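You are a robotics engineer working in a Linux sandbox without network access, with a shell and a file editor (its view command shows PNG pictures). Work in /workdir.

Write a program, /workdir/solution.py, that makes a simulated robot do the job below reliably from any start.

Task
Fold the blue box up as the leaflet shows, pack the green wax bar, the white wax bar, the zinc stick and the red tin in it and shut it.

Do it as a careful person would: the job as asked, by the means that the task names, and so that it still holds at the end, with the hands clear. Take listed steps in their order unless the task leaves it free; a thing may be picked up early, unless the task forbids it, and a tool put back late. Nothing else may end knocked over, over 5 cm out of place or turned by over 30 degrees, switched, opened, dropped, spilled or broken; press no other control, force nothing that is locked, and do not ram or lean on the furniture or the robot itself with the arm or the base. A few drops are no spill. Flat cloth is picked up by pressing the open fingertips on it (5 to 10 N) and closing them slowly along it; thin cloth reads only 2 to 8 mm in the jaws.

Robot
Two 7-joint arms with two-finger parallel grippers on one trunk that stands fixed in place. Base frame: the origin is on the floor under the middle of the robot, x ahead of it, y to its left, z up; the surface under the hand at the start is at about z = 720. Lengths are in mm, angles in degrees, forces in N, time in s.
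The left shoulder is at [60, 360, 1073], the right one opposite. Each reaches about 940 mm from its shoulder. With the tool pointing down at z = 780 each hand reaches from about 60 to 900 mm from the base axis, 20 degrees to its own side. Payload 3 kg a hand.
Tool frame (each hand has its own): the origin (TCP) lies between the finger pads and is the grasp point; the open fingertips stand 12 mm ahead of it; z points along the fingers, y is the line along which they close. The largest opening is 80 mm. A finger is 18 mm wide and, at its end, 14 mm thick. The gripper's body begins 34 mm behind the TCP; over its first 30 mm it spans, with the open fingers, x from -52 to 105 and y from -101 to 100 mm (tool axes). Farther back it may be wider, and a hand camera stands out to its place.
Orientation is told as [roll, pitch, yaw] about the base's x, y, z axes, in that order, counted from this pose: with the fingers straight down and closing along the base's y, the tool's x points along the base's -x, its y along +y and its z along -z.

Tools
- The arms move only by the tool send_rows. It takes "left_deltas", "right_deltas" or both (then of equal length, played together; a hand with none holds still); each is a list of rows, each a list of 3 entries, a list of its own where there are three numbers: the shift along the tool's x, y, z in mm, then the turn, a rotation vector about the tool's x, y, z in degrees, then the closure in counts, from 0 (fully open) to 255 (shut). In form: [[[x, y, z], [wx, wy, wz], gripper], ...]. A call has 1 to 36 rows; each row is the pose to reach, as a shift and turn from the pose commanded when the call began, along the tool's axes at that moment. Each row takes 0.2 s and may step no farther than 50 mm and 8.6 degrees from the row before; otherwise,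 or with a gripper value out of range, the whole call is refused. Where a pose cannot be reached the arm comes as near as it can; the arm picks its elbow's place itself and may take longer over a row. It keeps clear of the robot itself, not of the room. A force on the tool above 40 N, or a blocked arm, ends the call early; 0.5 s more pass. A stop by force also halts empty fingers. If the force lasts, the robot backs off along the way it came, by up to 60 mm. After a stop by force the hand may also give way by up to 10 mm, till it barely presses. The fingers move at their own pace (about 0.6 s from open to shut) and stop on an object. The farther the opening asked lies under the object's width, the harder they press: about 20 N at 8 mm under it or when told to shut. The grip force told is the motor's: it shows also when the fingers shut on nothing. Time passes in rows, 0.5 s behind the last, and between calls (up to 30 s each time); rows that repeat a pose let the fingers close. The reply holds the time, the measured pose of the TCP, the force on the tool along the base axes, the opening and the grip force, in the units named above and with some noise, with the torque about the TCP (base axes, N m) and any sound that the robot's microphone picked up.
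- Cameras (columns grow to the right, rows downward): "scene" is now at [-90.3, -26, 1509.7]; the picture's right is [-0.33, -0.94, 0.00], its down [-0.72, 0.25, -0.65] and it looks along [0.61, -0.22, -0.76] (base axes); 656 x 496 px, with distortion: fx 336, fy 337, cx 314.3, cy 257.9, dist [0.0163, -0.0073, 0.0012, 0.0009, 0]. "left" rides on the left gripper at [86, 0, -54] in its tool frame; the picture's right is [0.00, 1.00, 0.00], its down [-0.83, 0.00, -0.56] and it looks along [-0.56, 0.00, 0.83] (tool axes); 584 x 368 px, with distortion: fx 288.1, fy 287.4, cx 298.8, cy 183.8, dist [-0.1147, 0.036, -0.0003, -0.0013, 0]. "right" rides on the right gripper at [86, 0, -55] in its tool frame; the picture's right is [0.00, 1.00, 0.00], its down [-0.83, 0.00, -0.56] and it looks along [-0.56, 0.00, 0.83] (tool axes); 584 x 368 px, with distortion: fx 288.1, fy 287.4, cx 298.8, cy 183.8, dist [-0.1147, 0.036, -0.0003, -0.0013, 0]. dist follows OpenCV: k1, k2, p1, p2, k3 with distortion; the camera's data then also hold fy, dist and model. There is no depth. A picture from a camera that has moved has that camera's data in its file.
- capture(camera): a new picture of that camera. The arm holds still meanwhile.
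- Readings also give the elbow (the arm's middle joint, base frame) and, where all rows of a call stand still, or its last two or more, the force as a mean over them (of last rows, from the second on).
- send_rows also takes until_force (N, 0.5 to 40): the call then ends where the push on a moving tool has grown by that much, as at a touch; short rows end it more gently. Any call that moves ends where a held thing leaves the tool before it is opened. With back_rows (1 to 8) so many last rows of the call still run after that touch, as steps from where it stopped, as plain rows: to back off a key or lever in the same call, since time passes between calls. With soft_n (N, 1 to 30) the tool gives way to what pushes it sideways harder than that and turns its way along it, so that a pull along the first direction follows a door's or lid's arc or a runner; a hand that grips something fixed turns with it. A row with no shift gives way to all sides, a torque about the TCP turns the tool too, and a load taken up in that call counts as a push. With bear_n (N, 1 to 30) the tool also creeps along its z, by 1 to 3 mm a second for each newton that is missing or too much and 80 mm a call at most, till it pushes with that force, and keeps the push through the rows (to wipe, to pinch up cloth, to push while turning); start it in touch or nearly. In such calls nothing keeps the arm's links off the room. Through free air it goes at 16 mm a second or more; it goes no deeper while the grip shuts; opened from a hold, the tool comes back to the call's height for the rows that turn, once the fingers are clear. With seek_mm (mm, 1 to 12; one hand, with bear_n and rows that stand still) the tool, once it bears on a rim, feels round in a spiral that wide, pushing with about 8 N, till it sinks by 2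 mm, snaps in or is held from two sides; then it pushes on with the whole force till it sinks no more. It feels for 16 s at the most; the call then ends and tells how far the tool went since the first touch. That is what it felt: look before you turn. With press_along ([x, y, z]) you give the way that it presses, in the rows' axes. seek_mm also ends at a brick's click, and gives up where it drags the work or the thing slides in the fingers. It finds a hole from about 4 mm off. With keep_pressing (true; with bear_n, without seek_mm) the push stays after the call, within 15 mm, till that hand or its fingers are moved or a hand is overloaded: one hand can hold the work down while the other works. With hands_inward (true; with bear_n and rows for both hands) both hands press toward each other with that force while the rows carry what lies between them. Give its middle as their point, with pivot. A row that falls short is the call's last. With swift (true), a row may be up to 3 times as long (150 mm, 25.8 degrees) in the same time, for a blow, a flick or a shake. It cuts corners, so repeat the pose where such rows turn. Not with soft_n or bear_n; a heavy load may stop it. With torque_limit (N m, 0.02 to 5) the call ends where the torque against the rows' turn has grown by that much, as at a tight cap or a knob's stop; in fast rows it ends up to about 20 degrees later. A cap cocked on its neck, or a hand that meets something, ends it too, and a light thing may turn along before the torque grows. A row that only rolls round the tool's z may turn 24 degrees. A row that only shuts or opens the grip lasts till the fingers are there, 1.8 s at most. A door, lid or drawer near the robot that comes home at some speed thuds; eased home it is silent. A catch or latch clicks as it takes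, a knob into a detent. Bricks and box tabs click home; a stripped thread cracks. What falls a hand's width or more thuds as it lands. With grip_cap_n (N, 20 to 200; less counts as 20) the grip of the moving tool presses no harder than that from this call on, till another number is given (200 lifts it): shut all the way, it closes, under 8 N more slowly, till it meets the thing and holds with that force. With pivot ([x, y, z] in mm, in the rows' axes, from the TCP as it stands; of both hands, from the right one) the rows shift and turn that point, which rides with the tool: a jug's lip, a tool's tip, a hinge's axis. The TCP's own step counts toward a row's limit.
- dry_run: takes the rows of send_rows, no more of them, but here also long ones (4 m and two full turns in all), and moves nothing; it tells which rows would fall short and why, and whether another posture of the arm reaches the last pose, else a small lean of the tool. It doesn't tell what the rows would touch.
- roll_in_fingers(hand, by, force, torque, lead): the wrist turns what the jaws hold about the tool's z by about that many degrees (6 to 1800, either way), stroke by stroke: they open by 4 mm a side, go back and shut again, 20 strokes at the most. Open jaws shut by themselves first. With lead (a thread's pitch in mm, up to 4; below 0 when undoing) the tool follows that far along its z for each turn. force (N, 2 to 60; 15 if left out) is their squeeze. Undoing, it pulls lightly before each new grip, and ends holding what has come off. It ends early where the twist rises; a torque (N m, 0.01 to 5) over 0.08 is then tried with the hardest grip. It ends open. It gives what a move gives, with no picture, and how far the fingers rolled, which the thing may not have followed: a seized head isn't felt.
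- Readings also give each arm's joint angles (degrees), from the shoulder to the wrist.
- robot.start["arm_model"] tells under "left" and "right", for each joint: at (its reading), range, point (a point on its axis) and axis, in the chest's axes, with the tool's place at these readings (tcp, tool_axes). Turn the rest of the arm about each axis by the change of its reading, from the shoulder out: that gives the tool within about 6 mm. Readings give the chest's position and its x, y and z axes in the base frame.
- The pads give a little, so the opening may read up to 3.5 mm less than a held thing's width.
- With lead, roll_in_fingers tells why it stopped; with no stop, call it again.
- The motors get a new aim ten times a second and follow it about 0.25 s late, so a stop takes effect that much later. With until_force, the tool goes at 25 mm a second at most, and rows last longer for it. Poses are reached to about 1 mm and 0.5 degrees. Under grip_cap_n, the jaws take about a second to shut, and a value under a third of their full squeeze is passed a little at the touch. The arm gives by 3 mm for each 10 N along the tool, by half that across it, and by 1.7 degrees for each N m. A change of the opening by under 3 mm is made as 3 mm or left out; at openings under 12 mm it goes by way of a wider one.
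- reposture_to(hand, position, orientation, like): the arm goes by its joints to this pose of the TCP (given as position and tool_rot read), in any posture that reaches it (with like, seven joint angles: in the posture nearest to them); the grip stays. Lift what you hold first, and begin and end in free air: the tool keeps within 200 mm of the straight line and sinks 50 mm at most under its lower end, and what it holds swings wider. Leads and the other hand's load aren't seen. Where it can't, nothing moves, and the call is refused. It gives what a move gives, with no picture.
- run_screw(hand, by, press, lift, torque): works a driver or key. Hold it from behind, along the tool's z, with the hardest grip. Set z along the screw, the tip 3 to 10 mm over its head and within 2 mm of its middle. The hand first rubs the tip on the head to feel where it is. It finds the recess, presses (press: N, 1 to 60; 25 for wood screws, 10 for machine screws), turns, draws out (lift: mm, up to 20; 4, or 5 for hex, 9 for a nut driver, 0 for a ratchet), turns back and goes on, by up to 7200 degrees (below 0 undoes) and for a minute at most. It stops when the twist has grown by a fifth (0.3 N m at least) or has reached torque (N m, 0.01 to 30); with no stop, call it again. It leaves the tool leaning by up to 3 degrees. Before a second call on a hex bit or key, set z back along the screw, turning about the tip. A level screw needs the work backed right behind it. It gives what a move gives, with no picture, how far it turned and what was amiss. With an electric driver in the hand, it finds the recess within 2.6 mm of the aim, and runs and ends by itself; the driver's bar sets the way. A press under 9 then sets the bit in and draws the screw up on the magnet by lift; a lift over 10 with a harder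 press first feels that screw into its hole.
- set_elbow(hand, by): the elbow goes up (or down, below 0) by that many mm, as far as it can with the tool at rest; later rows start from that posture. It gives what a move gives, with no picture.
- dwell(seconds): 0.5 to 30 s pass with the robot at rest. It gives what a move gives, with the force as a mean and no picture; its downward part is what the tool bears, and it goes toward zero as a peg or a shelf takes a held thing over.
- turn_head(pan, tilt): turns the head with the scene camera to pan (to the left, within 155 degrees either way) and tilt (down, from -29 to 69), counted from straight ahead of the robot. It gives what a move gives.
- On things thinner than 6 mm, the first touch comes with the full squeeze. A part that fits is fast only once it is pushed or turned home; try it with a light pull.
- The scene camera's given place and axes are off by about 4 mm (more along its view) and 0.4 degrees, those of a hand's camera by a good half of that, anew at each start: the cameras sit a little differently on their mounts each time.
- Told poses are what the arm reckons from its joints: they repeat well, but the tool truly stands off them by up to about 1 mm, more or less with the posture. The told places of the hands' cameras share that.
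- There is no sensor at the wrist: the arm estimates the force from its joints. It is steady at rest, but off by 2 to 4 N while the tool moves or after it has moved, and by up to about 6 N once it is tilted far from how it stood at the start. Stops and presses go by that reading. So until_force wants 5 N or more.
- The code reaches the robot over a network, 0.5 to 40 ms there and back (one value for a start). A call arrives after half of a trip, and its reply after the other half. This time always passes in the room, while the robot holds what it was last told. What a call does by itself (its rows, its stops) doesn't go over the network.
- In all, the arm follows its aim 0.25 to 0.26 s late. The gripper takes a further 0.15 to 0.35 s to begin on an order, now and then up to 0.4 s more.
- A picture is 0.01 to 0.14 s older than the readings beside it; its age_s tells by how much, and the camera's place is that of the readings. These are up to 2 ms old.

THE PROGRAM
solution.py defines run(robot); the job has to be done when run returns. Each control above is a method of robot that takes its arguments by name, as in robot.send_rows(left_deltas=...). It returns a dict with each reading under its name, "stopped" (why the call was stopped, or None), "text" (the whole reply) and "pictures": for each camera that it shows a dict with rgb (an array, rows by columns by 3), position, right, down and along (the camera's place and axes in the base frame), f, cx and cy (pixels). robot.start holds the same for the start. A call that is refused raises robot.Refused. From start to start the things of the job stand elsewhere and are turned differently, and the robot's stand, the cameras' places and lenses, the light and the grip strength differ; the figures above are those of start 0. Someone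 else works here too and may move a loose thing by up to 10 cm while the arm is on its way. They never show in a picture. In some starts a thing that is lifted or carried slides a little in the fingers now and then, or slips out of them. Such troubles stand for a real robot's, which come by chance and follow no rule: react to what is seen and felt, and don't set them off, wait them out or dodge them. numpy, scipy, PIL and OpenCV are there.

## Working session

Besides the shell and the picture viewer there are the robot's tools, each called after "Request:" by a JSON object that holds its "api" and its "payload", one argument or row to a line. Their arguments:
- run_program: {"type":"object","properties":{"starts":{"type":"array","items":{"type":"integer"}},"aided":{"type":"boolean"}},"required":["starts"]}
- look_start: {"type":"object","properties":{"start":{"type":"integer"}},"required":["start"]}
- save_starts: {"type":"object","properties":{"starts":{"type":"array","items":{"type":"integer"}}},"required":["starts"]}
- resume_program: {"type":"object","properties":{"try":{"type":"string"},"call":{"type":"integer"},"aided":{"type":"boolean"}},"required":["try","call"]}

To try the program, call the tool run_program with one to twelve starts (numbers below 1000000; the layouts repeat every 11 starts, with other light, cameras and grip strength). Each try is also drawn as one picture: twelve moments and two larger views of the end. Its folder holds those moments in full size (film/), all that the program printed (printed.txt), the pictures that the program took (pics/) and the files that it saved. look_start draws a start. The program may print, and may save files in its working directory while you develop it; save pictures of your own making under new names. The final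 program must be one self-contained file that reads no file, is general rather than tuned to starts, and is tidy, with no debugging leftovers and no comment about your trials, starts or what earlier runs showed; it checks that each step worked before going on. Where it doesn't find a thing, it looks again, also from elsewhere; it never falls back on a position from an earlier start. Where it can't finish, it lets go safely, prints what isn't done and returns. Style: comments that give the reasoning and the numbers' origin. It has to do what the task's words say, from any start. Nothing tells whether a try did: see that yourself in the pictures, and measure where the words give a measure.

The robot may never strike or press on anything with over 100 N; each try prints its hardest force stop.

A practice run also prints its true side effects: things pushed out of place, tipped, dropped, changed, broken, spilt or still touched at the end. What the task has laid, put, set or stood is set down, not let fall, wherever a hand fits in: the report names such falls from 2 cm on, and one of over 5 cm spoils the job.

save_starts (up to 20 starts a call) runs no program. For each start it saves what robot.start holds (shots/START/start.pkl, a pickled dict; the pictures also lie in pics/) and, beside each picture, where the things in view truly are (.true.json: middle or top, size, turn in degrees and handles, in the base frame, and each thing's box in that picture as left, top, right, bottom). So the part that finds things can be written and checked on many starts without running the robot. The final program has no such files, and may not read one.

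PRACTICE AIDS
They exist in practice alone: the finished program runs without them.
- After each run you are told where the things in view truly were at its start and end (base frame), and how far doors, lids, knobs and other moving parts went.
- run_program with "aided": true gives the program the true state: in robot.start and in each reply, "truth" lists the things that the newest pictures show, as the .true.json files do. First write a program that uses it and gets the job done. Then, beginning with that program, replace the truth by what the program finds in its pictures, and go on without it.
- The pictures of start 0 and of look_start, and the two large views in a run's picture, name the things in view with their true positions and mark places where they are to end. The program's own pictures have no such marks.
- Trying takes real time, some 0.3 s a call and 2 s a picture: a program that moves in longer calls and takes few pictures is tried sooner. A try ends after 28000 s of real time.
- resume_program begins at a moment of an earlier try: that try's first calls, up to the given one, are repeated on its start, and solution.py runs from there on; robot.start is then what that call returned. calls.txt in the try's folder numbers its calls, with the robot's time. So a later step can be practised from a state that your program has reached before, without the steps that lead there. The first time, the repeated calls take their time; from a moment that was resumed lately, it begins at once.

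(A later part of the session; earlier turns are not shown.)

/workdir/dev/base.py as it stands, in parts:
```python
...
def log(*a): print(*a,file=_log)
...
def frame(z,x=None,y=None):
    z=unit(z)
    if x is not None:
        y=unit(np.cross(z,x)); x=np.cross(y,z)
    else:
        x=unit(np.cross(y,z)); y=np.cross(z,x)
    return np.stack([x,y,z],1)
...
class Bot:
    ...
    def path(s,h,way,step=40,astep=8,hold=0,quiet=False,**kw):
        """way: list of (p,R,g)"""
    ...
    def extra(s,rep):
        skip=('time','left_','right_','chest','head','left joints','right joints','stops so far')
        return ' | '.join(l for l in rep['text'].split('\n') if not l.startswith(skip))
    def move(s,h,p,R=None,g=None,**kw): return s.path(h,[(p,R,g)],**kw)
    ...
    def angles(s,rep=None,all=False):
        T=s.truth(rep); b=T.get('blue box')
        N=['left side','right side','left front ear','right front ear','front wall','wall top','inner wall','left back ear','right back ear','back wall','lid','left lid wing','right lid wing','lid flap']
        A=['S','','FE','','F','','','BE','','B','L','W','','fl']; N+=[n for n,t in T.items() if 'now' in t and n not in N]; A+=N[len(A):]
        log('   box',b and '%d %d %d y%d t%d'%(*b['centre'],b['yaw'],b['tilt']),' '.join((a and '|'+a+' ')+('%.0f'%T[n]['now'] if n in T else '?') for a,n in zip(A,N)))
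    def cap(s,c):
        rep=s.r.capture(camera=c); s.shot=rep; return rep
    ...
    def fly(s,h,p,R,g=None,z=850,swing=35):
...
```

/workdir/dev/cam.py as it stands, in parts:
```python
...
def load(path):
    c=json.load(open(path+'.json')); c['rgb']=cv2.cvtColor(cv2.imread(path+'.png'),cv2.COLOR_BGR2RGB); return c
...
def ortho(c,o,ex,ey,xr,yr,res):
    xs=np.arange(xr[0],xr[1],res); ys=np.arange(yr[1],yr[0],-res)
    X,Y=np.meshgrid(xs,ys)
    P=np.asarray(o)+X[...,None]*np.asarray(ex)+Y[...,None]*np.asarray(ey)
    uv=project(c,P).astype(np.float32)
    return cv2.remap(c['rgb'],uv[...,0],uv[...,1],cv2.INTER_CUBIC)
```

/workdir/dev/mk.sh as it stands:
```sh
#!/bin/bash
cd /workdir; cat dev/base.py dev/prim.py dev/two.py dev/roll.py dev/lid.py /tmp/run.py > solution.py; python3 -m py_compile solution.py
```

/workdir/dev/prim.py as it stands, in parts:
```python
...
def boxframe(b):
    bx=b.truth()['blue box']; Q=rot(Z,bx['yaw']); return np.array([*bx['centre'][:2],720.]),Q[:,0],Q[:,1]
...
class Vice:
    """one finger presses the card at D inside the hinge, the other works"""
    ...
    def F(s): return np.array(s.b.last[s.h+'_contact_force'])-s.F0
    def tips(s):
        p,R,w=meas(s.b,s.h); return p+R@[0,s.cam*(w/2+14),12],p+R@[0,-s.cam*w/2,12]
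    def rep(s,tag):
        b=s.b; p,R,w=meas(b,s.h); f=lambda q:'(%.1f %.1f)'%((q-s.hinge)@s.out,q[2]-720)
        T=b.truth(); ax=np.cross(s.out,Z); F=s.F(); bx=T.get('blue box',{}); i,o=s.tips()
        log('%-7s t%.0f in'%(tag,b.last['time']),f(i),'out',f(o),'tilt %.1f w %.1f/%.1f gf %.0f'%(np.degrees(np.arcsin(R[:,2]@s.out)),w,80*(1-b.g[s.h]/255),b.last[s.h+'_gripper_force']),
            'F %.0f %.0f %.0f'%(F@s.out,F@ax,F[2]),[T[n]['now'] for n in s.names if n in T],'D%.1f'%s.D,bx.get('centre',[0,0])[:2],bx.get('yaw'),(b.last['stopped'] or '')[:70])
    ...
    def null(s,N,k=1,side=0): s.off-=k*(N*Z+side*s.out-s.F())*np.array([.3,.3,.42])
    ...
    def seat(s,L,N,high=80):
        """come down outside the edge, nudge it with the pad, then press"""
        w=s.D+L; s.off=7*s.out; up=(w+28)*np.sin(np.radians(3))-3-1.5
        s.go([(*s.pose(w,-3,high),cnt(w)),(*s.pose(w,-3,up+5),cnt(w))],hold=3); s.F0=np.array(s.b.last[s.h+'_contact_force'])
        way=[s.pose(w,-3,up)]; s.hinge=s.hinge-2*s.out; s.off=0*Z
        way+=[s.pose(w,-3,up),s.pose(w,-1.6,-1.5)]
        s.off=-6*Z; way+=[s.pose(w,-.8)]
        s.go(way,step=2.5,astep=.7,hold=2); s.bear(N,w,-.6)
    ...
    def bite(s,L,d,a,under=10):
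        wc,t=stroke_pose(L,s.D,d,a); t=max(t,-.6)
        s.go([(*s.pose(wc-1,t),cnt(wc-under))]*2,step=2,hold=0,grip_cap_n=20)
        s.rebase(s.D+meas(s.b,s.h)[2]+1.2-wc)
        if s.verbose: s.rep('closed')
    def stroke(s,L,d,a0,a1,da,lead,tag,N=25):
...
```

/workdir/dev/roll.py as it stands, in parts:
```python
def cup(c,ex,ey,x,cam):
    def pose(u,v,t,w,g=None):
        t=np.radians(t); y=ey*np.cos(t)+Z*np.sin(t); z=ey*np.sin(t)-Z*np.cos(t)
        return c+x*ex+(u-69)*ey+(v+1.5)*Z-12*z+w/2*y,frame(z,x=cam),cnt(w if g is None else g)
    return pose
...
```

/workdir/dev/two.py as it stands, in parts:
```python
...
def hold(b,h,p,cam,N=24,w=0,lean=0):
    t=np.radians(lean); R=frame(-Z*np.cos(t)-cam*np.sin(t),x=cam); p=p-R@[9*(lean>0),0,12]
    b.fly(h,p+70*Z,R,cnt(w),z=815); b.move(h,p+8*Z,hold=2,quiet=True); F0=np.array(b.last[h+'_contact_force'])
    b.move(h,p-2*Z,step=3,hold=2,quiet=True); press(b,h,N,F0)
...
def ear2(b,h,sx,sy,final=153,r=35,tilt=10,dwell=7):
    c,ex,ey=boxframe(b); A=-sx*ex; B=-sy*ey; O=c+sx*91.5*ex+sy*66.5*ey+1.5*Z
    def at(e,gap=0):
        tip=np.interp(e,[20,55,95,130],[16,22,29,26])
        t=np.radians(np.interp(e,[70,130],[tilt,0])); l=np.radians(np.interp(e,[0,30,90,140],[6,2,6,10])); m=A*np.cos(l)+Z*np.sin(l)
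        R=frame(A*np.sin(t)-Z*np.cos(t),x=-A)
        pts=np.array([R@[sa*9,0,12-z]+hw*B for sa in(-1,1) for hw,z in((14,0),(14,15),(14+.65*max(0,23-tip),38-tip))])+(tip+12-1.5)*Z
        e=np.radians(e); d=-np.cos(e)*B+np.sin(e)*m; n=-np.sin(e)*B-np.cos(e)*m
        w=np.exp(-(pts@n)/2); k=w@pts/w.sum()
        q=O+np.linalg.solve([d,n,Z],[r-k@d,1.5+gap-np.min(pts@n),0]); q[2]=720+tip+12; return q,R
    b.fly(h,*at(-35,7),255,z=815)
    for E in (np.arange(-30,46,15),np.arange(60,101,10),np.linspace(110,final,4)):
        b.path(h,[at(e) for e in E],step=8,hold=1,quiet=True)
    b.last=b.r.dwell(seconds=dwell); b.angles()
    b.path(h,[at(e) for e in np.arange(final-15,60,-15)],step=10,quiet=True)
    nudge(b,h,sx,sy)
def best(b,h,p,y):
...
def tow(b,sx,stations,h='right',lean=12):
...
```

```bash
cd /workdir; ls runs | tail -10; cat runs/056_start7/log.txt | cut -c1-260; cat runs/056_start7/calls.txt | tail -40 | cut -c1-200
```

```text
047_start7
048_start7
049_start7
050_start7
051_start7
052_start7
053_start7
054_start7
055_start7
056_start7
fly left [508. -37. 815.] 1.5s [ 17.  33.  23. 118. -21.  29.  69.] [ 0.1 -0.4  0.9] 
[-95.   2.   4.   0.] [-2. -2. -1.] 0.0 
   box 551 -208 721 y-166 t0 |S 89 90 |FE 87 86 |F 0 2 12 |BE ? -21 |B 0 |L 0 |W ? 0 |fl ?
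[-93.   2.   4.   0.] [-3. -4. -0.] 0.0 
   box 551 -208 721 y-166 t0 |S 89 90 |FE 87 86 |F 0 2 12 |BE ? -21 |B 0 |L 0 |W ? 0 |fl ?
[-92.   2.   4.   0.] [-2. -6.  0.] 0.0 
   box 551 -208 721 y-166 t0 |S 89 90 |FE 87 86 |F -0 2 12 |BE ? -21 |B 0 |L 0 |W ? 0 |fl ?
[-79.  22.  28.   0.] [-2. -5.  0.] 0.0 
   box 551 -209 721 y-166 t0 |S 89 90 |FE 87 86 |F 8 12 25 |BE ? -21 |B 0 |L 0 |W ? 0 |fl ?
[-56.  45.  37.   0.] [-0. -6.  1.] 0.0 
   box 551 -209 721 y-166 t0 |S 89 90 |FE 87 86 |F 31 16 29 |BE ? -21 |B 0 |L 0 |W ? 0 |fl ?
[-9. 58. 37.  0.] [-3. -3.  5.] 0.0 
   box 551 -209 721 y-166 t0 |S 89 89 |FE 88 88 |F 69 19 36 |BE ? -21 |B 0 |L 0 |W ? 0 |fl ?
[-37.  36.  37.  35.] [-2. -2.  5.] 35.2 
   box 551 -209 721 y-166 t0 |S 89 89 |FE 88 88 |F 76 15 29 |BE ? -21 |B 0 |L 0 |W ? 0 |fl ?
[-17.  33.  37.  35.] [-1. -4.  4.] 35.0 
   box 551 -209 721 y-166 t0 |S 89 89 |FE 90 90 |F 91 18 32 |BE ? -21 |B 0 |L 0 |W ? 0 |fl ?
[-9 31 33 35] [ 0. -6.  4.] 34.8 
   box 551 -209 721 y-166 t0 |S 89 89 |FE 108 108 |F 92 32 32 |BE ? -21 |B 0 |L 0 |W ? 0 |fl ?
[-6 30 25 35] [-0. -3.  5.] 34.8 
   box 551 -209 721 y-166 t0 |S 89 89 |FE 107 107 |F 92 49 32 |BE ? -21 |B 0 |L 0 |W ? 0 |fl ?
[-5 29 14 35] [-1. -1.  3.] 35.2 
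   box 552 -211 721 y-166 t0 |S 89 89 |FE 90 90 |F 91 65 32 |BE ? -21 |B 0 |L -0 |W ? 0 |fl ?
[-4 26  5 32] [-2. -0.  5.] 32.2 
   box 552 -211 721 y-166 t0 |S 89 89 |FE 90 90 |F 91 84 32 |BE ? -21 |B 0 |L -0 |W ? 0 |fl ?
[-2 23  0 27] [-1.  0.  4.] 27.4 
   box 552 -209 721 y-166 t0 |S 90 90 |FE 90 90 |F 90 93 33 |BE ? -21 |B -0 |L 0 |W ? 0 |fl ?
[-2 20  0 21] [-1. -0.  1.] 21.8 stopped in row 3 (left hand): the held thing left the tool; the commanded pose is now the measured one
   box 551 -209 722 y-166 t0 |S 90 90 |FE 90 90 |F 90 97 42 |BE ? -21 |B -0 |L 0 |W ? 0 |fl ?
[-2 16  0 15] [-1.  5. 12.] 16.2 
   box 552 -211 721 y-166 t0 |S 90 90 |FE 90 90 |F 89 98 58 |BE ? -21 |B 0 |L -0 |W ? 0 |fl ?
t413.4 left [ 535.2 -144.4  747.5] err [ 1.3 -4.7  9. ] 1.2 F [0.1, -5.4, 16.8] w 15.4 
   box 552 -211 721 y-166 t0 |S 90 90 |FE 89 89 |F 88 96 61 |BE ? -21 |B 0 |L -0 |W ? 0 |fl ?
34.9
   box 552 -211 721 y-166 t0 |S 90 90 |FE 89 89 |F 88 96 61 |BE ? -21 |B 0 |L -0 |W ? 0 |fl ?
t425.7 left [ 535.2 -144.4  747.5] err [ 1.1 -4.7  9.4] 2.0 F [0.0, -0.6, 0.4] w 60.2 
   box 552 -213 722 y-166 t0 |S 89 90 |FE 88 88 |F 52 56 36 |BE ? -21 |B -0 |L 0 |W ? 0 |fl ?
t426.8 left [ 535.2 -144.4  837.5] err [ 0.3  0.4 -1. ] 0.2 F [0.9, -0.4, 0.3] w 60.2 
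   box 552 -213 722 y-166 t0 |S 89 90 |FE 88 88 |F 52 56 36 |BE ? -21 |B -0 |L 0 |W ? 0 |fl ?
   box 552 -213 722 y-166 t0 |S 89 90 |FE 88 88 |F 52 56 36 |BE ? -21 |B -0 |L 0 |W ? 0 |fl ?
176 353.1 s send_rows
177 359.7 s dwell
178 361.0 s send_rows
179 362.3 s send_rows
180 363.3 s send_rows
181 365.0 s send_rows
182 365.0 s capture
183 367.2 s send_rows
184 369.2 s reposture_to
185 370.7 s send_rows
186 372.1 s send_rows
187 373.8 s send_rows
188 375.4 s send_rows
189 376.5 s send_rows
190 377.7 s send_rows
191 381.8 s send_rows
192 383.3 s reposture_to
193 384.6 s send_rows
194 386.0 s send_rows
195 387.1 s send_rows
196 388.3 s send_rows
197 390.4 s send_rows
198 392.6 s send_rows
199 395.3 s send_rows
200 397.3 s send_rows
201 398.8 s send_rows
202 400.0 s send_rows
203 401.1 s send_rows
204 402.1 s send_rows
205 403.6 s send_rows
206 405.2 s send_rows
207 406.7 s send_rows
208 408.1 s send_rows
209 410.1 s send_rows
210 411.4 s send_rows
211 413.4 s send_rows
212 421.9 s dwell
213 425.7 s send_rows
214 426.8 s send_rows
215 426.9 s capture
```

```bash
cd /workdir
cat > /tmp/run.py <<'E'
def run(robot):
  try:
    b=Bot(robot); c,ex,ey=boxframe(b); h='left'; c=c+1.5*ey
    P=cup(c,ex,ey,0,ex); F0=np.zeros(3)
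    def go(K,**kw):
        b.path(h,[P(*k) for k in K],step=6,astep=4,quiet=True,**kw)
        p=np.array(b.last[h+'_position'])
        log(np.round(K[-1]),'v%.1f'%(p[2]-733.5),np.round((b.last[h+'_contact_force']-F0)@np.stack([ex,ey,Z],1)),b.last[h+'_gripper_width'],b.last[h+'_gripper_force'],b.extra(b.last)); b.angles()
    for k in ((-2,21,0,32),(-2,15,0,32),(-2,10,0,32),(-2,8,0,32)): go([k],hold=2)
    go([(-2,8,0,28,24),(-2,8,0,26,24),(-2,8,0,24,24)],hold=2,grip_cap_n=60)
    go([(-2,8,0,22,18),(-2,8,0,20,18),(-2,8,0,18,18)],hold=2,grip_cap_n=60)
    go([(-2,8,0,16,12),(-2,8,0,14,12)],hold=3,grip_cap_n=60)
    go([(-2,8,0,12,0),(-2,8,0,11,0)],hold=5,grip_cap_n=60)
    b.cap('scene');b.cap('left')
    go([(-2,8,0,11,60)],hold=6)
    b.move(h,b.p[h]+90*Z); b.angles()
    b.cap('scene'); b.angles()
  except Halt: pass
E
dev/mk.sh; cat dev/last.sh dev/short.sh
```

```text
#!/bin/bash
d=$(ls -d /workdir/runs/*/ | tail -1); cat $d/log.txt | cut -c1-${1:-240}
#!/bin/bash
/workdir/dev/last.sh ${1:-170} | grep -v '^fly' | sed "s/${2:-|BE.*}//" | tr '\n' '@' | sed 's/@   box/ ;/g' | tr '@' '\n' | tr -s ' '
```

Request:
{"api": "resume_program", "payload": {
  "try": "056_start7",
  "call": 207,
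  "aided": true
}}

```text
start 7: the program ran to its end; ended at 423 s after 13 calls; force stops 0; side effects: none; picture: runs/057_start7/film.png
truly, at the start (base frame, mm): blue box middle [628.0, -283.0, 721.0], turned -91.0 degrees; green wax bar middle [508.0, -56.0, 732.0], turned -62.0 degrees; blue box inside top [629.0, -283.0, 723.0], turned -91.0 degrees; white wax bar middle [599.0, 6.0, 732.0], turned 4.0 degrees; zinc stick middle [561.0, -484.0, 733.0], turned 80.0 degrees; red tin middle [762.0, -463.0, 731.0], turned 30.0 degrees; blue box left side middle [630.0, -172.0, 721.0], turned to 0.0 degrees (shut 90.0, open 0.0); blue box left front ear middle [540.0, -171.0, 721.0], turned to 0.0 degrees (shut 90.0, open 0.0); blue box left back ear middle [718.0, -174.0, 721.0], turned to 0.0 degrees (shut 90.0, open 0.0); blue box right front ear middle [536.0, -393.0, 721.0], turned to 0.0 degrees (shut 90.0, open 0.0); blue box inner wall middle [494.0, -281.0, 721.0], turned to 0.0 degrees (shut 90.0, open 0.0); blue box left lid wing middle [804.0, -185.0, 721.0], turned to 0.0 degrees (shut 90.0, open 0.0); blue box wall top middle [516.0, -281.0, 721.0], turned to -0.0 degrees (shut 90.0, open 0.0); blue box front wall middle [539.0, -282.0, 721.0], turned to -0.0 degrees (shut 90.0, open 0.0); blue box right side middle [626.0, -394.0, 721.0], turned to 0.0 degrees (shut 90.0, open 0.0); blue box back wall middle [716.0, -285.0, 721.0], turned to -0.0 degrees (shut 90.0, open 0.0)
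truly, at the end (base frame, mm): blue box middle [553.0, -212.0, 722.0], turned -166.0 degrees; green wax bar middle [791.0, -640.0, 732.0], turned -62.0 degrees; blue box inside top [553.0, -213.0, 723.0], turned -166.0 degrees; white wax bar middle [692.0, -739.0, 732.0], turned 4.0 degrees; zinc stick middle [601.0, -691.0, 733.0], turned 80.0 degrees; blue box wall top middle [537.0, -148.0, 761.0], turned to 80.1 degrees (shut 90.0, open 0.0); blue box inner wall middle [538.0, -151.0, 743.0], turned to 98.7 degrees (shut 90.0, open 0.0); blue box front wall middle [536.0, -145.0, 741.0], turned to 89.3 degrees (shut 90.0, open 0.0); blue box right front ear middle [472.0, -164.0, 741.0], turned to 89.5 degrees (shut 90.0, open 0.0); blue box left front ear middle [602.0, -132.0, 741.0], turned to 89.5 degrees (shut 90.0, open 0.0); blue box lid middle [594.0, -379.0, 722.0], turned to 0.0 degrees (shut 90.0, open 0.0); blue box back wall middle [574.0, -298.0, 722.0], turned to -0.0 degrees (shut 90.0, open 0.0); blue box right side middle [464.0, -234.0, 741.0], turned to 89.9 degrees (shut 90.0, open 0.0); blue box right back ear middle [477.0, -320.0, 741.0], turned to -21.4 degrees (shut 90.0, open 0.0); blue box left side middle [642.0, -190.0, 741.0], turned to 89.6 degrees (shut 90.0, open 0.0); blue box left back ear middle [669.0, -273.0, 741.0], turned to -16.8 degrees (shut 90.0, open 0.0)
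truly, parts that move: blue box left side turns from 90 (shut) to 0 (open) degrees: 0 at the start, 0 to 89.9 on the way, 89.6 at the end; blue box left front ear turns from 90 (shut) to 0 (open) degrees: 0 at the start, 0 to 107.8 on the way, 89.5 at the end; blue box left back ear turns from 90 (shut) to 0 (open) degrees: 0 at the start, -16.8 to 0 on the way, -16.8 at the end; blue box right front ear turns from 90 (shut) to 0 (open) degrees: 0 at the start, 0 to 107.8 on the way, 89.5 at the end; blue box inner wall turns from 90 (shut) to 0 (open) degrees: 0 at the start, 0 to 106.8 on the way, 98.7 at the end; blue box left lid wing turns from 90 (shut) to 0 (open) degrees: 0 at the start, 0 to 0 on the way, 0 at the end; blue box wall top turns from 90 (shut) to 0 (open) degrees: -0 at the start, -0 to 97.6 on the way, 80.1 at the end; blue box front wall turns from 90 (shut) to 0 (open) degrees: -0 at the start, -0 to 91.6 on the way, 89.3 at the end
```

```bash
cd /workdir; dev/last.sh 220
```

```text
[-2 21  0 32] v21.0 [0. 1. 4.] 31.8 0.3 
   box 552 -214 721 y-166 t0 |S 90 90 |FE 89 89 |F 88 97 35 |BE ? -21 |B 0 |L -0 |W ? 0 |fl ?
[-2 15  0 32] v14.8 [-0.  0.  5.] 32.0 1.4 
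   box 552 -213 721 y-166 t0 |S 90 90 |FE 89 89 |F 88 98 41 |BE ? -21 |B 0 |L -0 |W ? 0 |fl ?
[-2 10  0 32] v10.0 [-1. -0.  6.] 32.6 3.9 
   box 552 -212 721 y-166 t0 |S 90 90 |FE 89 89 |F 88 98 44 |BE ? -21 |B 0 |L -0 |W ? 0 |fl ?
[-2  8  0 32] v7.7 [ 1. -1.  4.] 32.6 3.4 
   box 552 -212 721 y-166 t0 |S 90 90 |FE 89 89 |F 88 98 44 |BE ? -21 |B 0 |L 0 |W ? 0 |fl ?
[-2  8  0 24 24] v6.6 [1. 2. 3.] 23.8 4.9 stopped in row 4 (left hand): the held thing left the tool; the commanded pose is now the measured one
   box 552 -212 721 y-166 t0 |S 90 90 |FE 89 89 |F 88 97 60 |BE ? -21 |B -0 |L 0 |W ? 0 |fl ?
[-2  8  0 18 18] v7.9 [2. 2. 1.] 10.6 9.0 stopped in row 5 (left hand): the held thing left the tool; the commanded pose is now the measured one
   box 552 -215 722 y-166 t0 |S 90 90 |FE 90 90 |F 90 70 107 |BE ? -21 |B 0 |L -0 |W ? 0 |fl ?
[-2  8  0 14 12] v7.5 [-0. -0.  1.] 12.4 0.1 
   box 553 -213 722 y-166 t0 |S 90 90 |FE 90 90 |F 89 79 100 |BE ? -21 |B -0 |L 0 |W ? 0 |fl ?
[-2  8  0 11  0] v7.7 [-0.  0.  1.] 9.4 35.2 
   box 553 -212 722 y-166 t0 |S 90 90 |FE 90 90 |F 90 80 100 |BE ? -21 |B 0 |L 0 |W ? 0 |fl ?
[-2  8  0 11 60] v7.7 [-0.  0.  1.] 60.2 0.0 
   box 553 -212 722 y-166 t0 |S 90 90 |FE 90 90 |F 89 80 99 |BE -17 -21 |B -0 |L 0 |W ? ? |fl ?
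t423.2 left [ 536.5 -148.9  831.5] err [-0.5  1.4 -0.6] 0.2 F [1.0, -0.9, -0.4] w 60.2 
   box 553 -212 722 y-166 t0 |S 90 90 |FE 90 90 |F 89 80 99 |BE -17 -21 |B -0 |L 0 |W ? ? |fl ?
   box 553 -212 722 y-166 t0 |S 90 90 |FE 90 90 |F 89 80 99 |BE -17 -21 |B -0 |L 0 |W ? ? |fl ?
```

```bash
cd /workdir
ls runs/057_start7 runs/057_start7/pics runs/057_start7/film; cat runs/057_start7/calls.txt | tail -15
```

```text
runs/057_start7:
calls.txt
film
film.png
log.txt
pics
printed.txt
solution.py

runs/057_start7/film:
00_378s.png
01_378s.png
02_399s.png
03_399s.png
04_399s.png
05_419s.png
06_419s.png
07_423s.png
08_423s.png
09_423s.png
10_423s.png
11_423s.png

runs/057_start7/pics:
259_scene.json
259_scene.png
260_left.json
260_left.png
263_scene.json
263_scene.png
206 405.2 s send_rows
207 406.7 s send_rows
208 408.7 s send_rows
209 409.8 s send_rows
210 411.0 s send_rows
211 412.1 s send_rows
212 413.1 s send_rows
213 414.6 s send_rows
214 417.4 s send_rows
215 419.4 s send_rows
216 419.4 s capture
217 419.5 s capture
218 422.0 s send_rows
219 423.2 s send_rows
220 423.2 s capture
```

View /workdir/runs/057_start7/film.png

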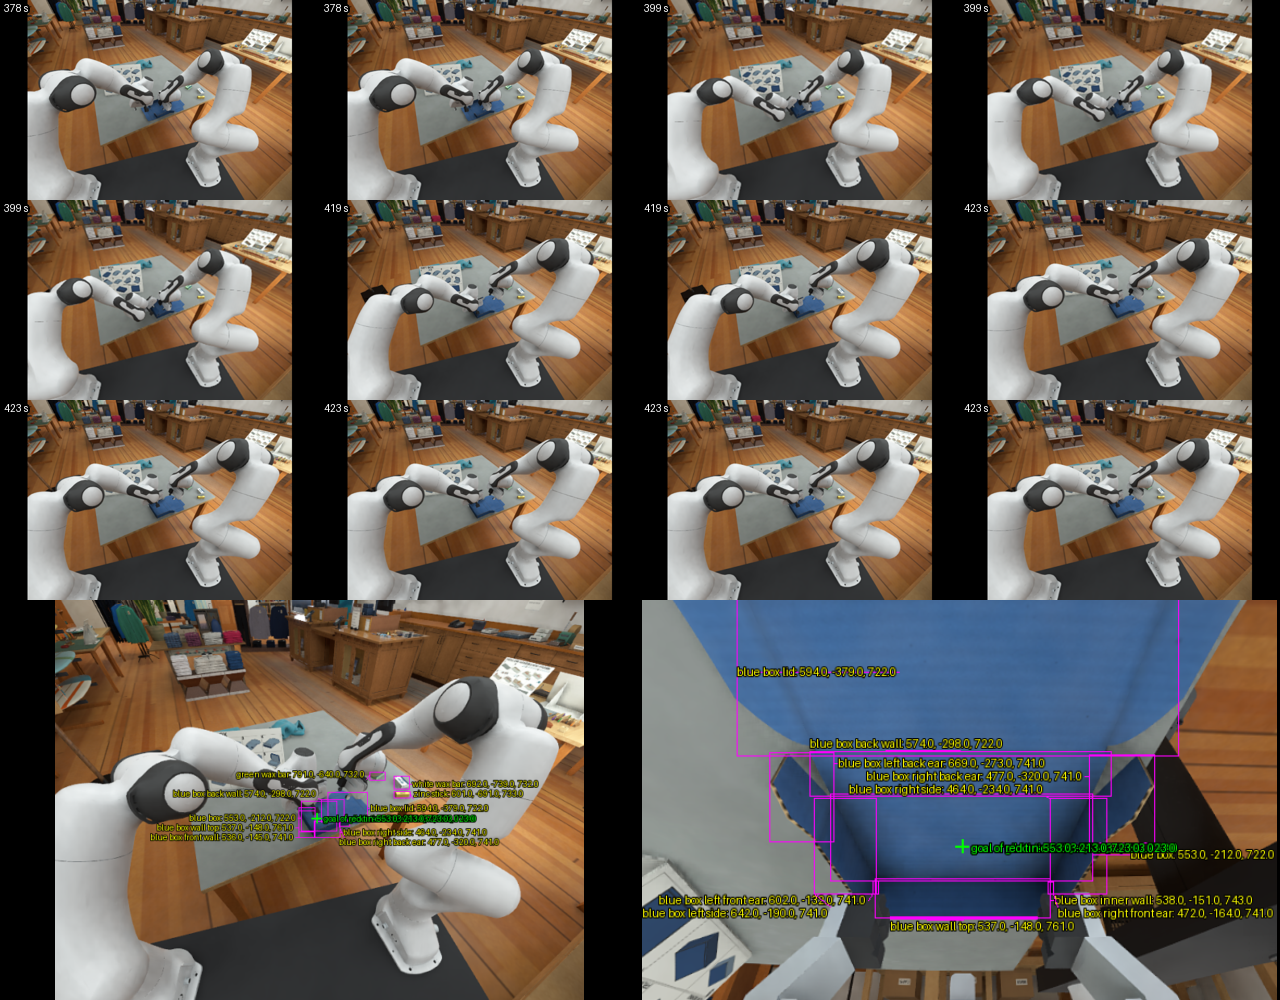

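```bash
cd /workdir; cat dev/cam.py; python3 - <<'E'
import json
for s in (1,4,9,3,0):
    for c in ('right','left'):
        t=json.load(open(f'shots/{s}/pics/000_{c}.true.json'))
        t=t if isinstance(t,list) else t.get('things',t)
        print(s,c,[x['name'].replace('blue box ','') for x in t])
E
```

```text
import numpy as np, cv2, json
def load(path):
    c=json.load(open(path+'.json')); c['rgb']=cv2.cvtColor(cv2.imread(path+'.png'),cv2.COLOR_BGR2RGB); return c
def project(c,P):
    P=np.asarray(P,float); d=P-np.asarray(c['position'])
    z=d@np.asarray(c['along']); x=d@np.asarray(c['right'])/z; y=d@np.asarray(c['down'])/z
    k1,k2,p1,p2,k3=c['dist']; r2=x*x+y*y; k=1+k1*r2+k2*r2**2+k3*r2**3
    xd=x*k+2*p1*x*y+p2*(r2+2*x*x); yd=y*k+p1*(r2+2*y*y)+2*p2*x*y
    return np.stack([c['f']*xd+c['cx'],c['fy']*yd+c['cy']],-1)
def ortho(c,o,ex,ey,xr,yr,res):
    xs=np.arange(xr[0],xr[1],res); ys=np.arange(yr[1],yr[0],-res)
    X,Y=np.meshgrid(xs,ys)
    P=np.asarray(o)+X[...,None]*np.asarray(ex)+Y[...,None]*np.asarray(ey)
    uv=project(c,P).astype(np.float32)
    return cv2.remap(c['rgb'],uv[...,0],uv[...,1],cv2.INTER_CUBIC)
1 right ['blue box', 'green wax bar', 'inside', 'white wax bar', 'zinc stick', 'red tin', 'right front ear', 'right side', 'front wall', 'wall top', 'inner wall', 'right back ear', 'back wall', 'right lid wing', 'left front ear', 'left side']
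1 left ['blue box', 'green wax bar', 'inside', 'white wax bar', 'zinc stick', 'red tin', 'right front ear', 'right side', 'front wall', 'wall top', 'inner wall', 'right back ear', 'back wall', 'right lid wing', 'left front ear', 'left side']
4 right ['blue box', 'green wax bar', 'inside', 'white wax bar', 'zinc stick', 'red tin', 'right front ear', 'wall top', 'inner wall', 'front wall', 'right side', 'leaflet', 'left front ear', 'right back ear', 'left side', 'back wall']
4 left ['blue box', 'green wax bar', 'inside', 'white wax bar', 'zinc stick', 'red tin', 'right front ear', 'wall top', 'inner wall', 'front wall', 'right side', 'leaflet', 'left front ear', 'right back ear', 'left side', 'back wall']
9 right ['blue box', 'green wax bar', 'inside', 'white wax bar', 'zinc stick', 'red tin', 'right front ear', 'right side', 'front wall', 'wall top', 'inner wall', 'right back ear', 'back wall', 'left front ear', 'left side', 'left back ear']
9 left ['blue box', 'green wax bar', 'inside', 'white wax bar', 'zinc stick', 'red tin', 'right front ear', 'right side', 'front wall', 'wall top', 'inner wall', 'right back ear', 'back wall', 'left front ear', 'left side', 'left back ear']
3 right ['blue box', 'green wax bar', 'inside', 'white wax bar', 'zinc stick', 'red tin', 'right front ear', 'leaflet', 'inner wall', 'wall top', 'front wall', 'right side', 'left side', 'left front ear', 'left back ear', 'right back ear']
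3 left ['blue box', 'green wax bar', 'inside', 'white wax bar', 'zinc stick', 'red tin', 'right front ear', 'leaflet', 'inner wall', 'wall top', 'front wall', 'right side', 'left side', 'left front ear', 'left back ear', 'right back ear']
0 right ['blue box', 'green wax bar', 'inside', 'white wax bar', 'zinc stick', 'red tin', 'left lid wing', 'left back ear', 'leaflet', 'left side', 'lid', 'right lid wing', 'lid flap', 'back wall', 'right back ear', 'left front ear']
0 left ['blue box', 'green wax bar', 'inside', 'white wax bar', 'zinc stick', 'red tin', 'left lid wing', 'left back ear', 'leaflet', 'left side', 'lid', 'right lid wing', 'lid flap', 'back wall', 'right back ear', 'left front ear']
```

```bash
cd /workdir; python3 - <<'E'
import json,sys,numpy as np,cv2
sys.path.insert(0,'dev'); from cam import *
out=[]
for s,cn in ((0,'right'),(4,'right')):
    t=json.load(open(f'shots/{s}/pics/000_{cn}.true.json')); t=t if isinstance(t,list) else t.get('things',t)
    bx=t[0]; print(bx); a=np.radians(bx['yaw']); ex=np.array([np.cos(a),np.sin(a),0]); ey=np.array([-np.sin(a),np.cos(a),0])
    c=load(f'shots/{s}/pics/000_{cn}')
    im=ortho(c,[*bx['centre'][:2],723],ex,ey,(-150,150),(-175,285),.5)
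    out.append(im)
cv2.imwrite('/tmp/o.png',np.hstack(out)[...,::-1])
E
```

```text
{'name': 'blue box', 'centre': [682.0, -387.0, 721.0], 'size': [183.0, 138.0, 3.0], 'yaw': 61.0, 'tilt': 0, 'foot_top_z': [720.0, 723.0], 'box': [320, 199, 453, 285]}
{'name': 'blue box', 'centre': [501.0, -463.0, 721.0], 'size': [183.0, 138.0, 3.0], 'yaw': -111.0, 'tilt': 0, 'foot_top_z': [720.0, 723.0], 'box': [238, 112, 396, 230]}
```

View /tmp/o.png

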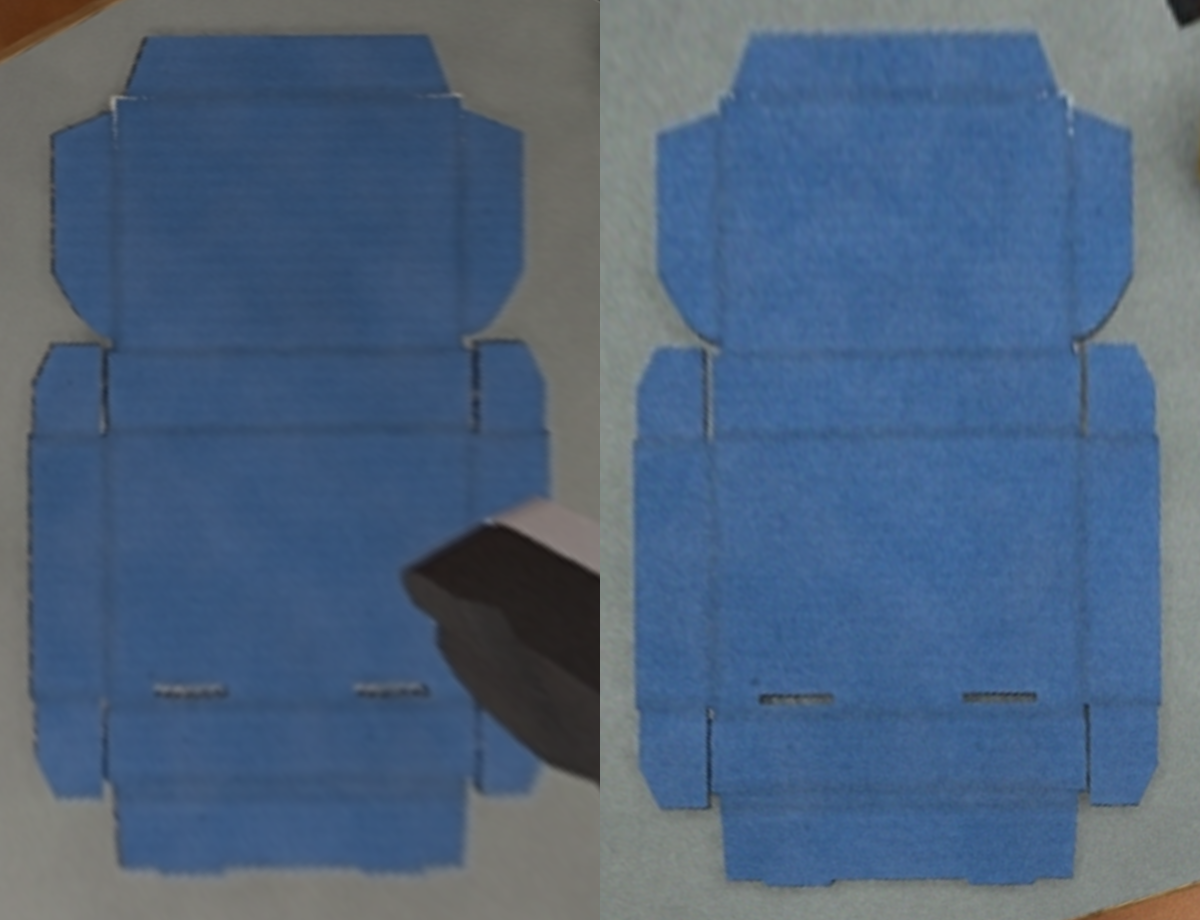

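```bash
cd /workdir
cat > dev/lid.py <<'E'
def fold(b,h,name,hinge,out,L,final,camdir,first=33,N=26,dwell=7):
    cam=1 if frame(-Z,y=-out)[:,0]@camdir>0 else -1
    b.fly(h,hinge+110*Z,frame(-Z,x=camdir),z=830)
    v=Vice(b,[name],hinge,out,75-L,cam,h); log(name)
    v.seat(L,N+2); v.bite(L,0,0,12); v.null(N,.6,3)
    w,t=v.stroke(L,0,0,first,2,0,'s1')
    b.last=b.r.dwell(seconds=5); v.rep('dwell')
    tip=v.tips()[1]; a=np.degrees(np.arcsin((tip[2]-720)/L)); hinge=hinge+((tip-hinge)@out-L*np.cos(np.radians(a)))*out
    log('  a',a,'hinge',np.round(hinge,1))
    v.off=1*Z; b.path(h,[v.pose(w,t),(*v.pose(w,t,3),0)]+[v.pose(w,t,3)]*2,step=4,quiet=True); b.angles()
    sweep(b,h,name,hinge,out,L,.55*a,final,camdir,dwell)
def sweep(b,h,name,hinge,out,L,a0,a1,camdir,dwell=7):
    d0=min(10,L*np.sin(np.radians(a0))-1.8)
    def at(a,back=0):
        d=np.interp(a,[35,70,110,150],[d0,11,11,8]); c,s=np.cos(np.radians(a)),np.sin(np.radians(a)); t=0
        E=np.array([L*c+1.5*s,1.5+L*s-1.5*c])
        for i in range(3):
            k=min(t,np.radians(90-a)); u,v=E-d*np.array([np.sin(k),np.cos(k)]); t=np.arcsin((v-5)/94)
        y=out*np.cos(t)+Z*np.sin(t); z=out*np.sin(t)-Z*np.cos(t)
        return hinge+(u+back-1.7*np.interp(a,[90,150],[1,0]))*out+(v-np.interp(a,[90,150],[0,2]))*Z-40*y-12*z,frame(z,x=camdir),0
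    p,R,g=at(a0,8); b.path(h,[(p+14*Z,R,0),(p,R,0)],step=6,quiet=True); F0=np.array(b.last[h+'_contact_force'])
    for A in ([a0],np.linspace(a0,45,5)[1:],np.arange(54,100,9),np.linspace(108,a1,7)):
        b.path(h,[at(a) for a in A],step=5,hold=1,quiet=True); F=b.last[h+'_contact_force']-F0
        log('   sweep',round(A[-1]),np.round([F@out,F[2]]),b.extra(b.last)); b.angles()
    b.last=b.r.dwell(seconds=dwell)
    b.path(h,[at(a) for a in np.arange(a1-15,75,-15)]+[at(75,5)],step=10,quiet=True); b.move(h,b.p[h]+60*Z,quiet=True); b.angles()
E
python3 - <<'E'
import numpy as np
for t in (0,15):
    t=np.radians(t); print('z',np.sin(t),-np.cos(t))
E
```

```text
z 0.0 -1.0
z 0.25881904510252074 -0.9659258262890683
```

```bash
cd /workdir; python3 - <<'E'
s=open('dev/lid.py').read()
s=s.replace("k=min(t,np.radians(90-a)); u,v=E-d*np.array([np.sin(k),np.cos(k)])","k=max(t,np.radians(a-90)); u,v=E+d*np.array([np.sin(k),-np.cos(k)])").replace("[35,70,110,150]","[48,80,110,150]")
open('dev/lid.py','w').write(s)
E
cat > /tmp/run.py <<'E'
def run(robot):
  try:
    b=Bot(robot); c,ex,ey=boxframe(b); h='left'
    top=np.array([*b.p[h][:2],720+42.5])
    hold(b,h,top,-ey,N=24,w=80,lean=38); log(b.extra(b.last))
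    b.cap('scene')
    ear2(b,'right',1,1); ear2(b,'right',-1,1)
    b.cap('scene')
    for sx,n in ((1,'right'),(-1,'left')):
        c,ex,ey=boxframe(b); fold(b,'right',n+' lid wing',c+sx*87*ex+175*ey,sx*ex,31,157,ey)
    c,ex,ey=boxframe(b); fold(b,'right','lid flap',c+236*ey,ey,30,150,ex)
    b.cap('scene'); b.angles()
  except (Halt,Slip): pass
E
sed -i 's/^    nudge(b,h,sx,sy)$/    if sy<0: nudge(b,h,sx,sy)/' dev/two.py
dev/mk.sh
```

```text
(no output)
```

Request:
{"api": "resume_program", "payload": {
  "try": "057_start7",
  "call": 220,
  "aided": true
}}

```text
start 7: the program ran to its end; ended at 631 s after 86 calls; force stops 0; side effects: kit box roll is still touched; picture: runs/058_start7/film.png
truly, at the start (base frame, mm): blue box middle [628.0, -283.0, 721.0], turned -91.0 degrees; green wax bar middle [508.0, -56.0, 732.0], turned -62.0 degrees; blue box inside top [629.0, -283.0, 723.0], turned -91.0 degrees; white wax bar middle [599.0, 6.0, 732.0], turned 4.0 degrees; zinc stick middle [561.0, -484.0, 733.0], turned 80.0 degrees; red tin middle [762.0, -463.0, 731.0], turned 30.0 degrees; blue box left side middle [630.0, -172.0, 721.0], turned to 0.0 degrees (shut 90.0, open 0.0); blue box left front ear middle [540.0, -171.0, 721.0], turned to 0.0 degrees (shut 90.0, open 0.0); blue box left back ear middle [718.0, -174.0, 721.0], turned to 0.0 degrees (shut 90.0, open 0.0); blue box right front ear middle [536.0, -393.0, 721.0], turned to 0.0 degrees (shut 90.0, open 0.0); blue box inner wall middle [494.0, -281.0, 721.0], turned to 0.0 degrees (shut 90.0, open 0.0); blue box left lid wing middle [804.0, -185.0, 721.0], turned to 0.0 degrees (shut 90.0, open 0.0); blue box wall top middle [516.0, -281.0, 721.0],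 turned to -0.0 degrees (shut 90.0, open 0.0); blue box front wall middle [539.0, -282.0, 721.0], turned to -0.0 degrees (shut 90.0, open 0.0); blue box right side middle [626.0, -394.0, 721.0], turned to 0.0 degrees (shut 90.0, open 0.0); blue box back wall middle [716.0, -285.0, 721.0], turned to -0.0 degrees (shut 90.0, open 0.0)
truly, at the end (base frame, mm): blue box middle [553.0, -210.0, 721.0], turned -165.0 degrees; green wax bar middle [791.0, -640.0, 732.0], turned -62.0 degrees; blue box inside top [554.0, -212.0, 723.0], turned -165.0 degrees; white wax bar middle [692.0, -739.0, 732.0], turned 4.0 degrees; zinc stick middle [601.0, -691.0, 733.0], turned 80.0 degrees; red tin middle [753.0, -478.0, 731.0], turned 52.0 degrees; blue box wall top middle [537.0, -147.0, 760.0], turned to 94.1 degrees (shut 90.0, open 0.0); blue box front wall middle [536.0, -144.0, 741.0], turned to 90.4 degrees (shut 90.0, open 0.0); blue box inner wall middle [538.0, -150.0, 741.0], turned to 84.8 degrees (shut 90.0, open 0.0); blue box lid flap middle [613.0, -440.0, 737.0], turned to 86.2 degrees (shut 90.0, open 0.0); blue box lid middle [596.0, -377.0, 721.0], turned to -0.0 degrees (shut 90.0, open 0.0); blue box right side middle [465.0, -233.0, 741.0], turned to 89.9 degrees (shut 90.0, open 0.0); blue box left side middle [642.0, -187.0, 741.0], turned to 89.7 degrees (shut 90.0, open 0.0); blue box right lid wing middle [499.0, -405.0, 725.0], turned to 13.9 degrees (shut 90.0, open 0.0); blue box left lid wing middle [695.0, -354.0, 726.0], turned to 16.7 degrees (shut 90.0, open 0.0); blue box back wall middle [575.0, -296.0, 722.0], turned to -0.0 degrees (shut 90.0, open 0.0)
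truly, parts that move: blue box left side turns from 90 (shut) to 0 (open) degrees: 0 at the start, 0 to 89.9 on the way, 89.7 at the end; blue box left front ear turns from 90 (shut) to 0 (open) degrees: 0 at the start, 0 to 90.4 on the way, 89.8 at the end; blue box left back ear turns from 90 (shut) to 0 (open) degrees: 0 at the start, -16.8 to 160.3 on the way, 94.8 at the end; blue box right front ear turns from 90 (shut) to 0 (open) degrees: 0 at the start, 0 to 90.1 on the way, 89.8 at the end; blue box inner wall turns from 90 (shut) to 0 (open) degrees: 0 at the start, 0 to 106.8 on the way, 84.8 at the end; blue box left lid wing turns from 90 (shut) to 0 (open) degrees: 0 at the start, 0 to 35.5 on the way, 16.7 at the end; blue box wall top turns from 90 (shut) to 0 (open) degrees: -0 at the start, -0 to 97.6 on the way, 94.1 at the end; blue box front wall turns from 90 (shut) to 0 (open) degrees: -0 at the start, -0 to 90.6 on the way, 90.4 at the end
```

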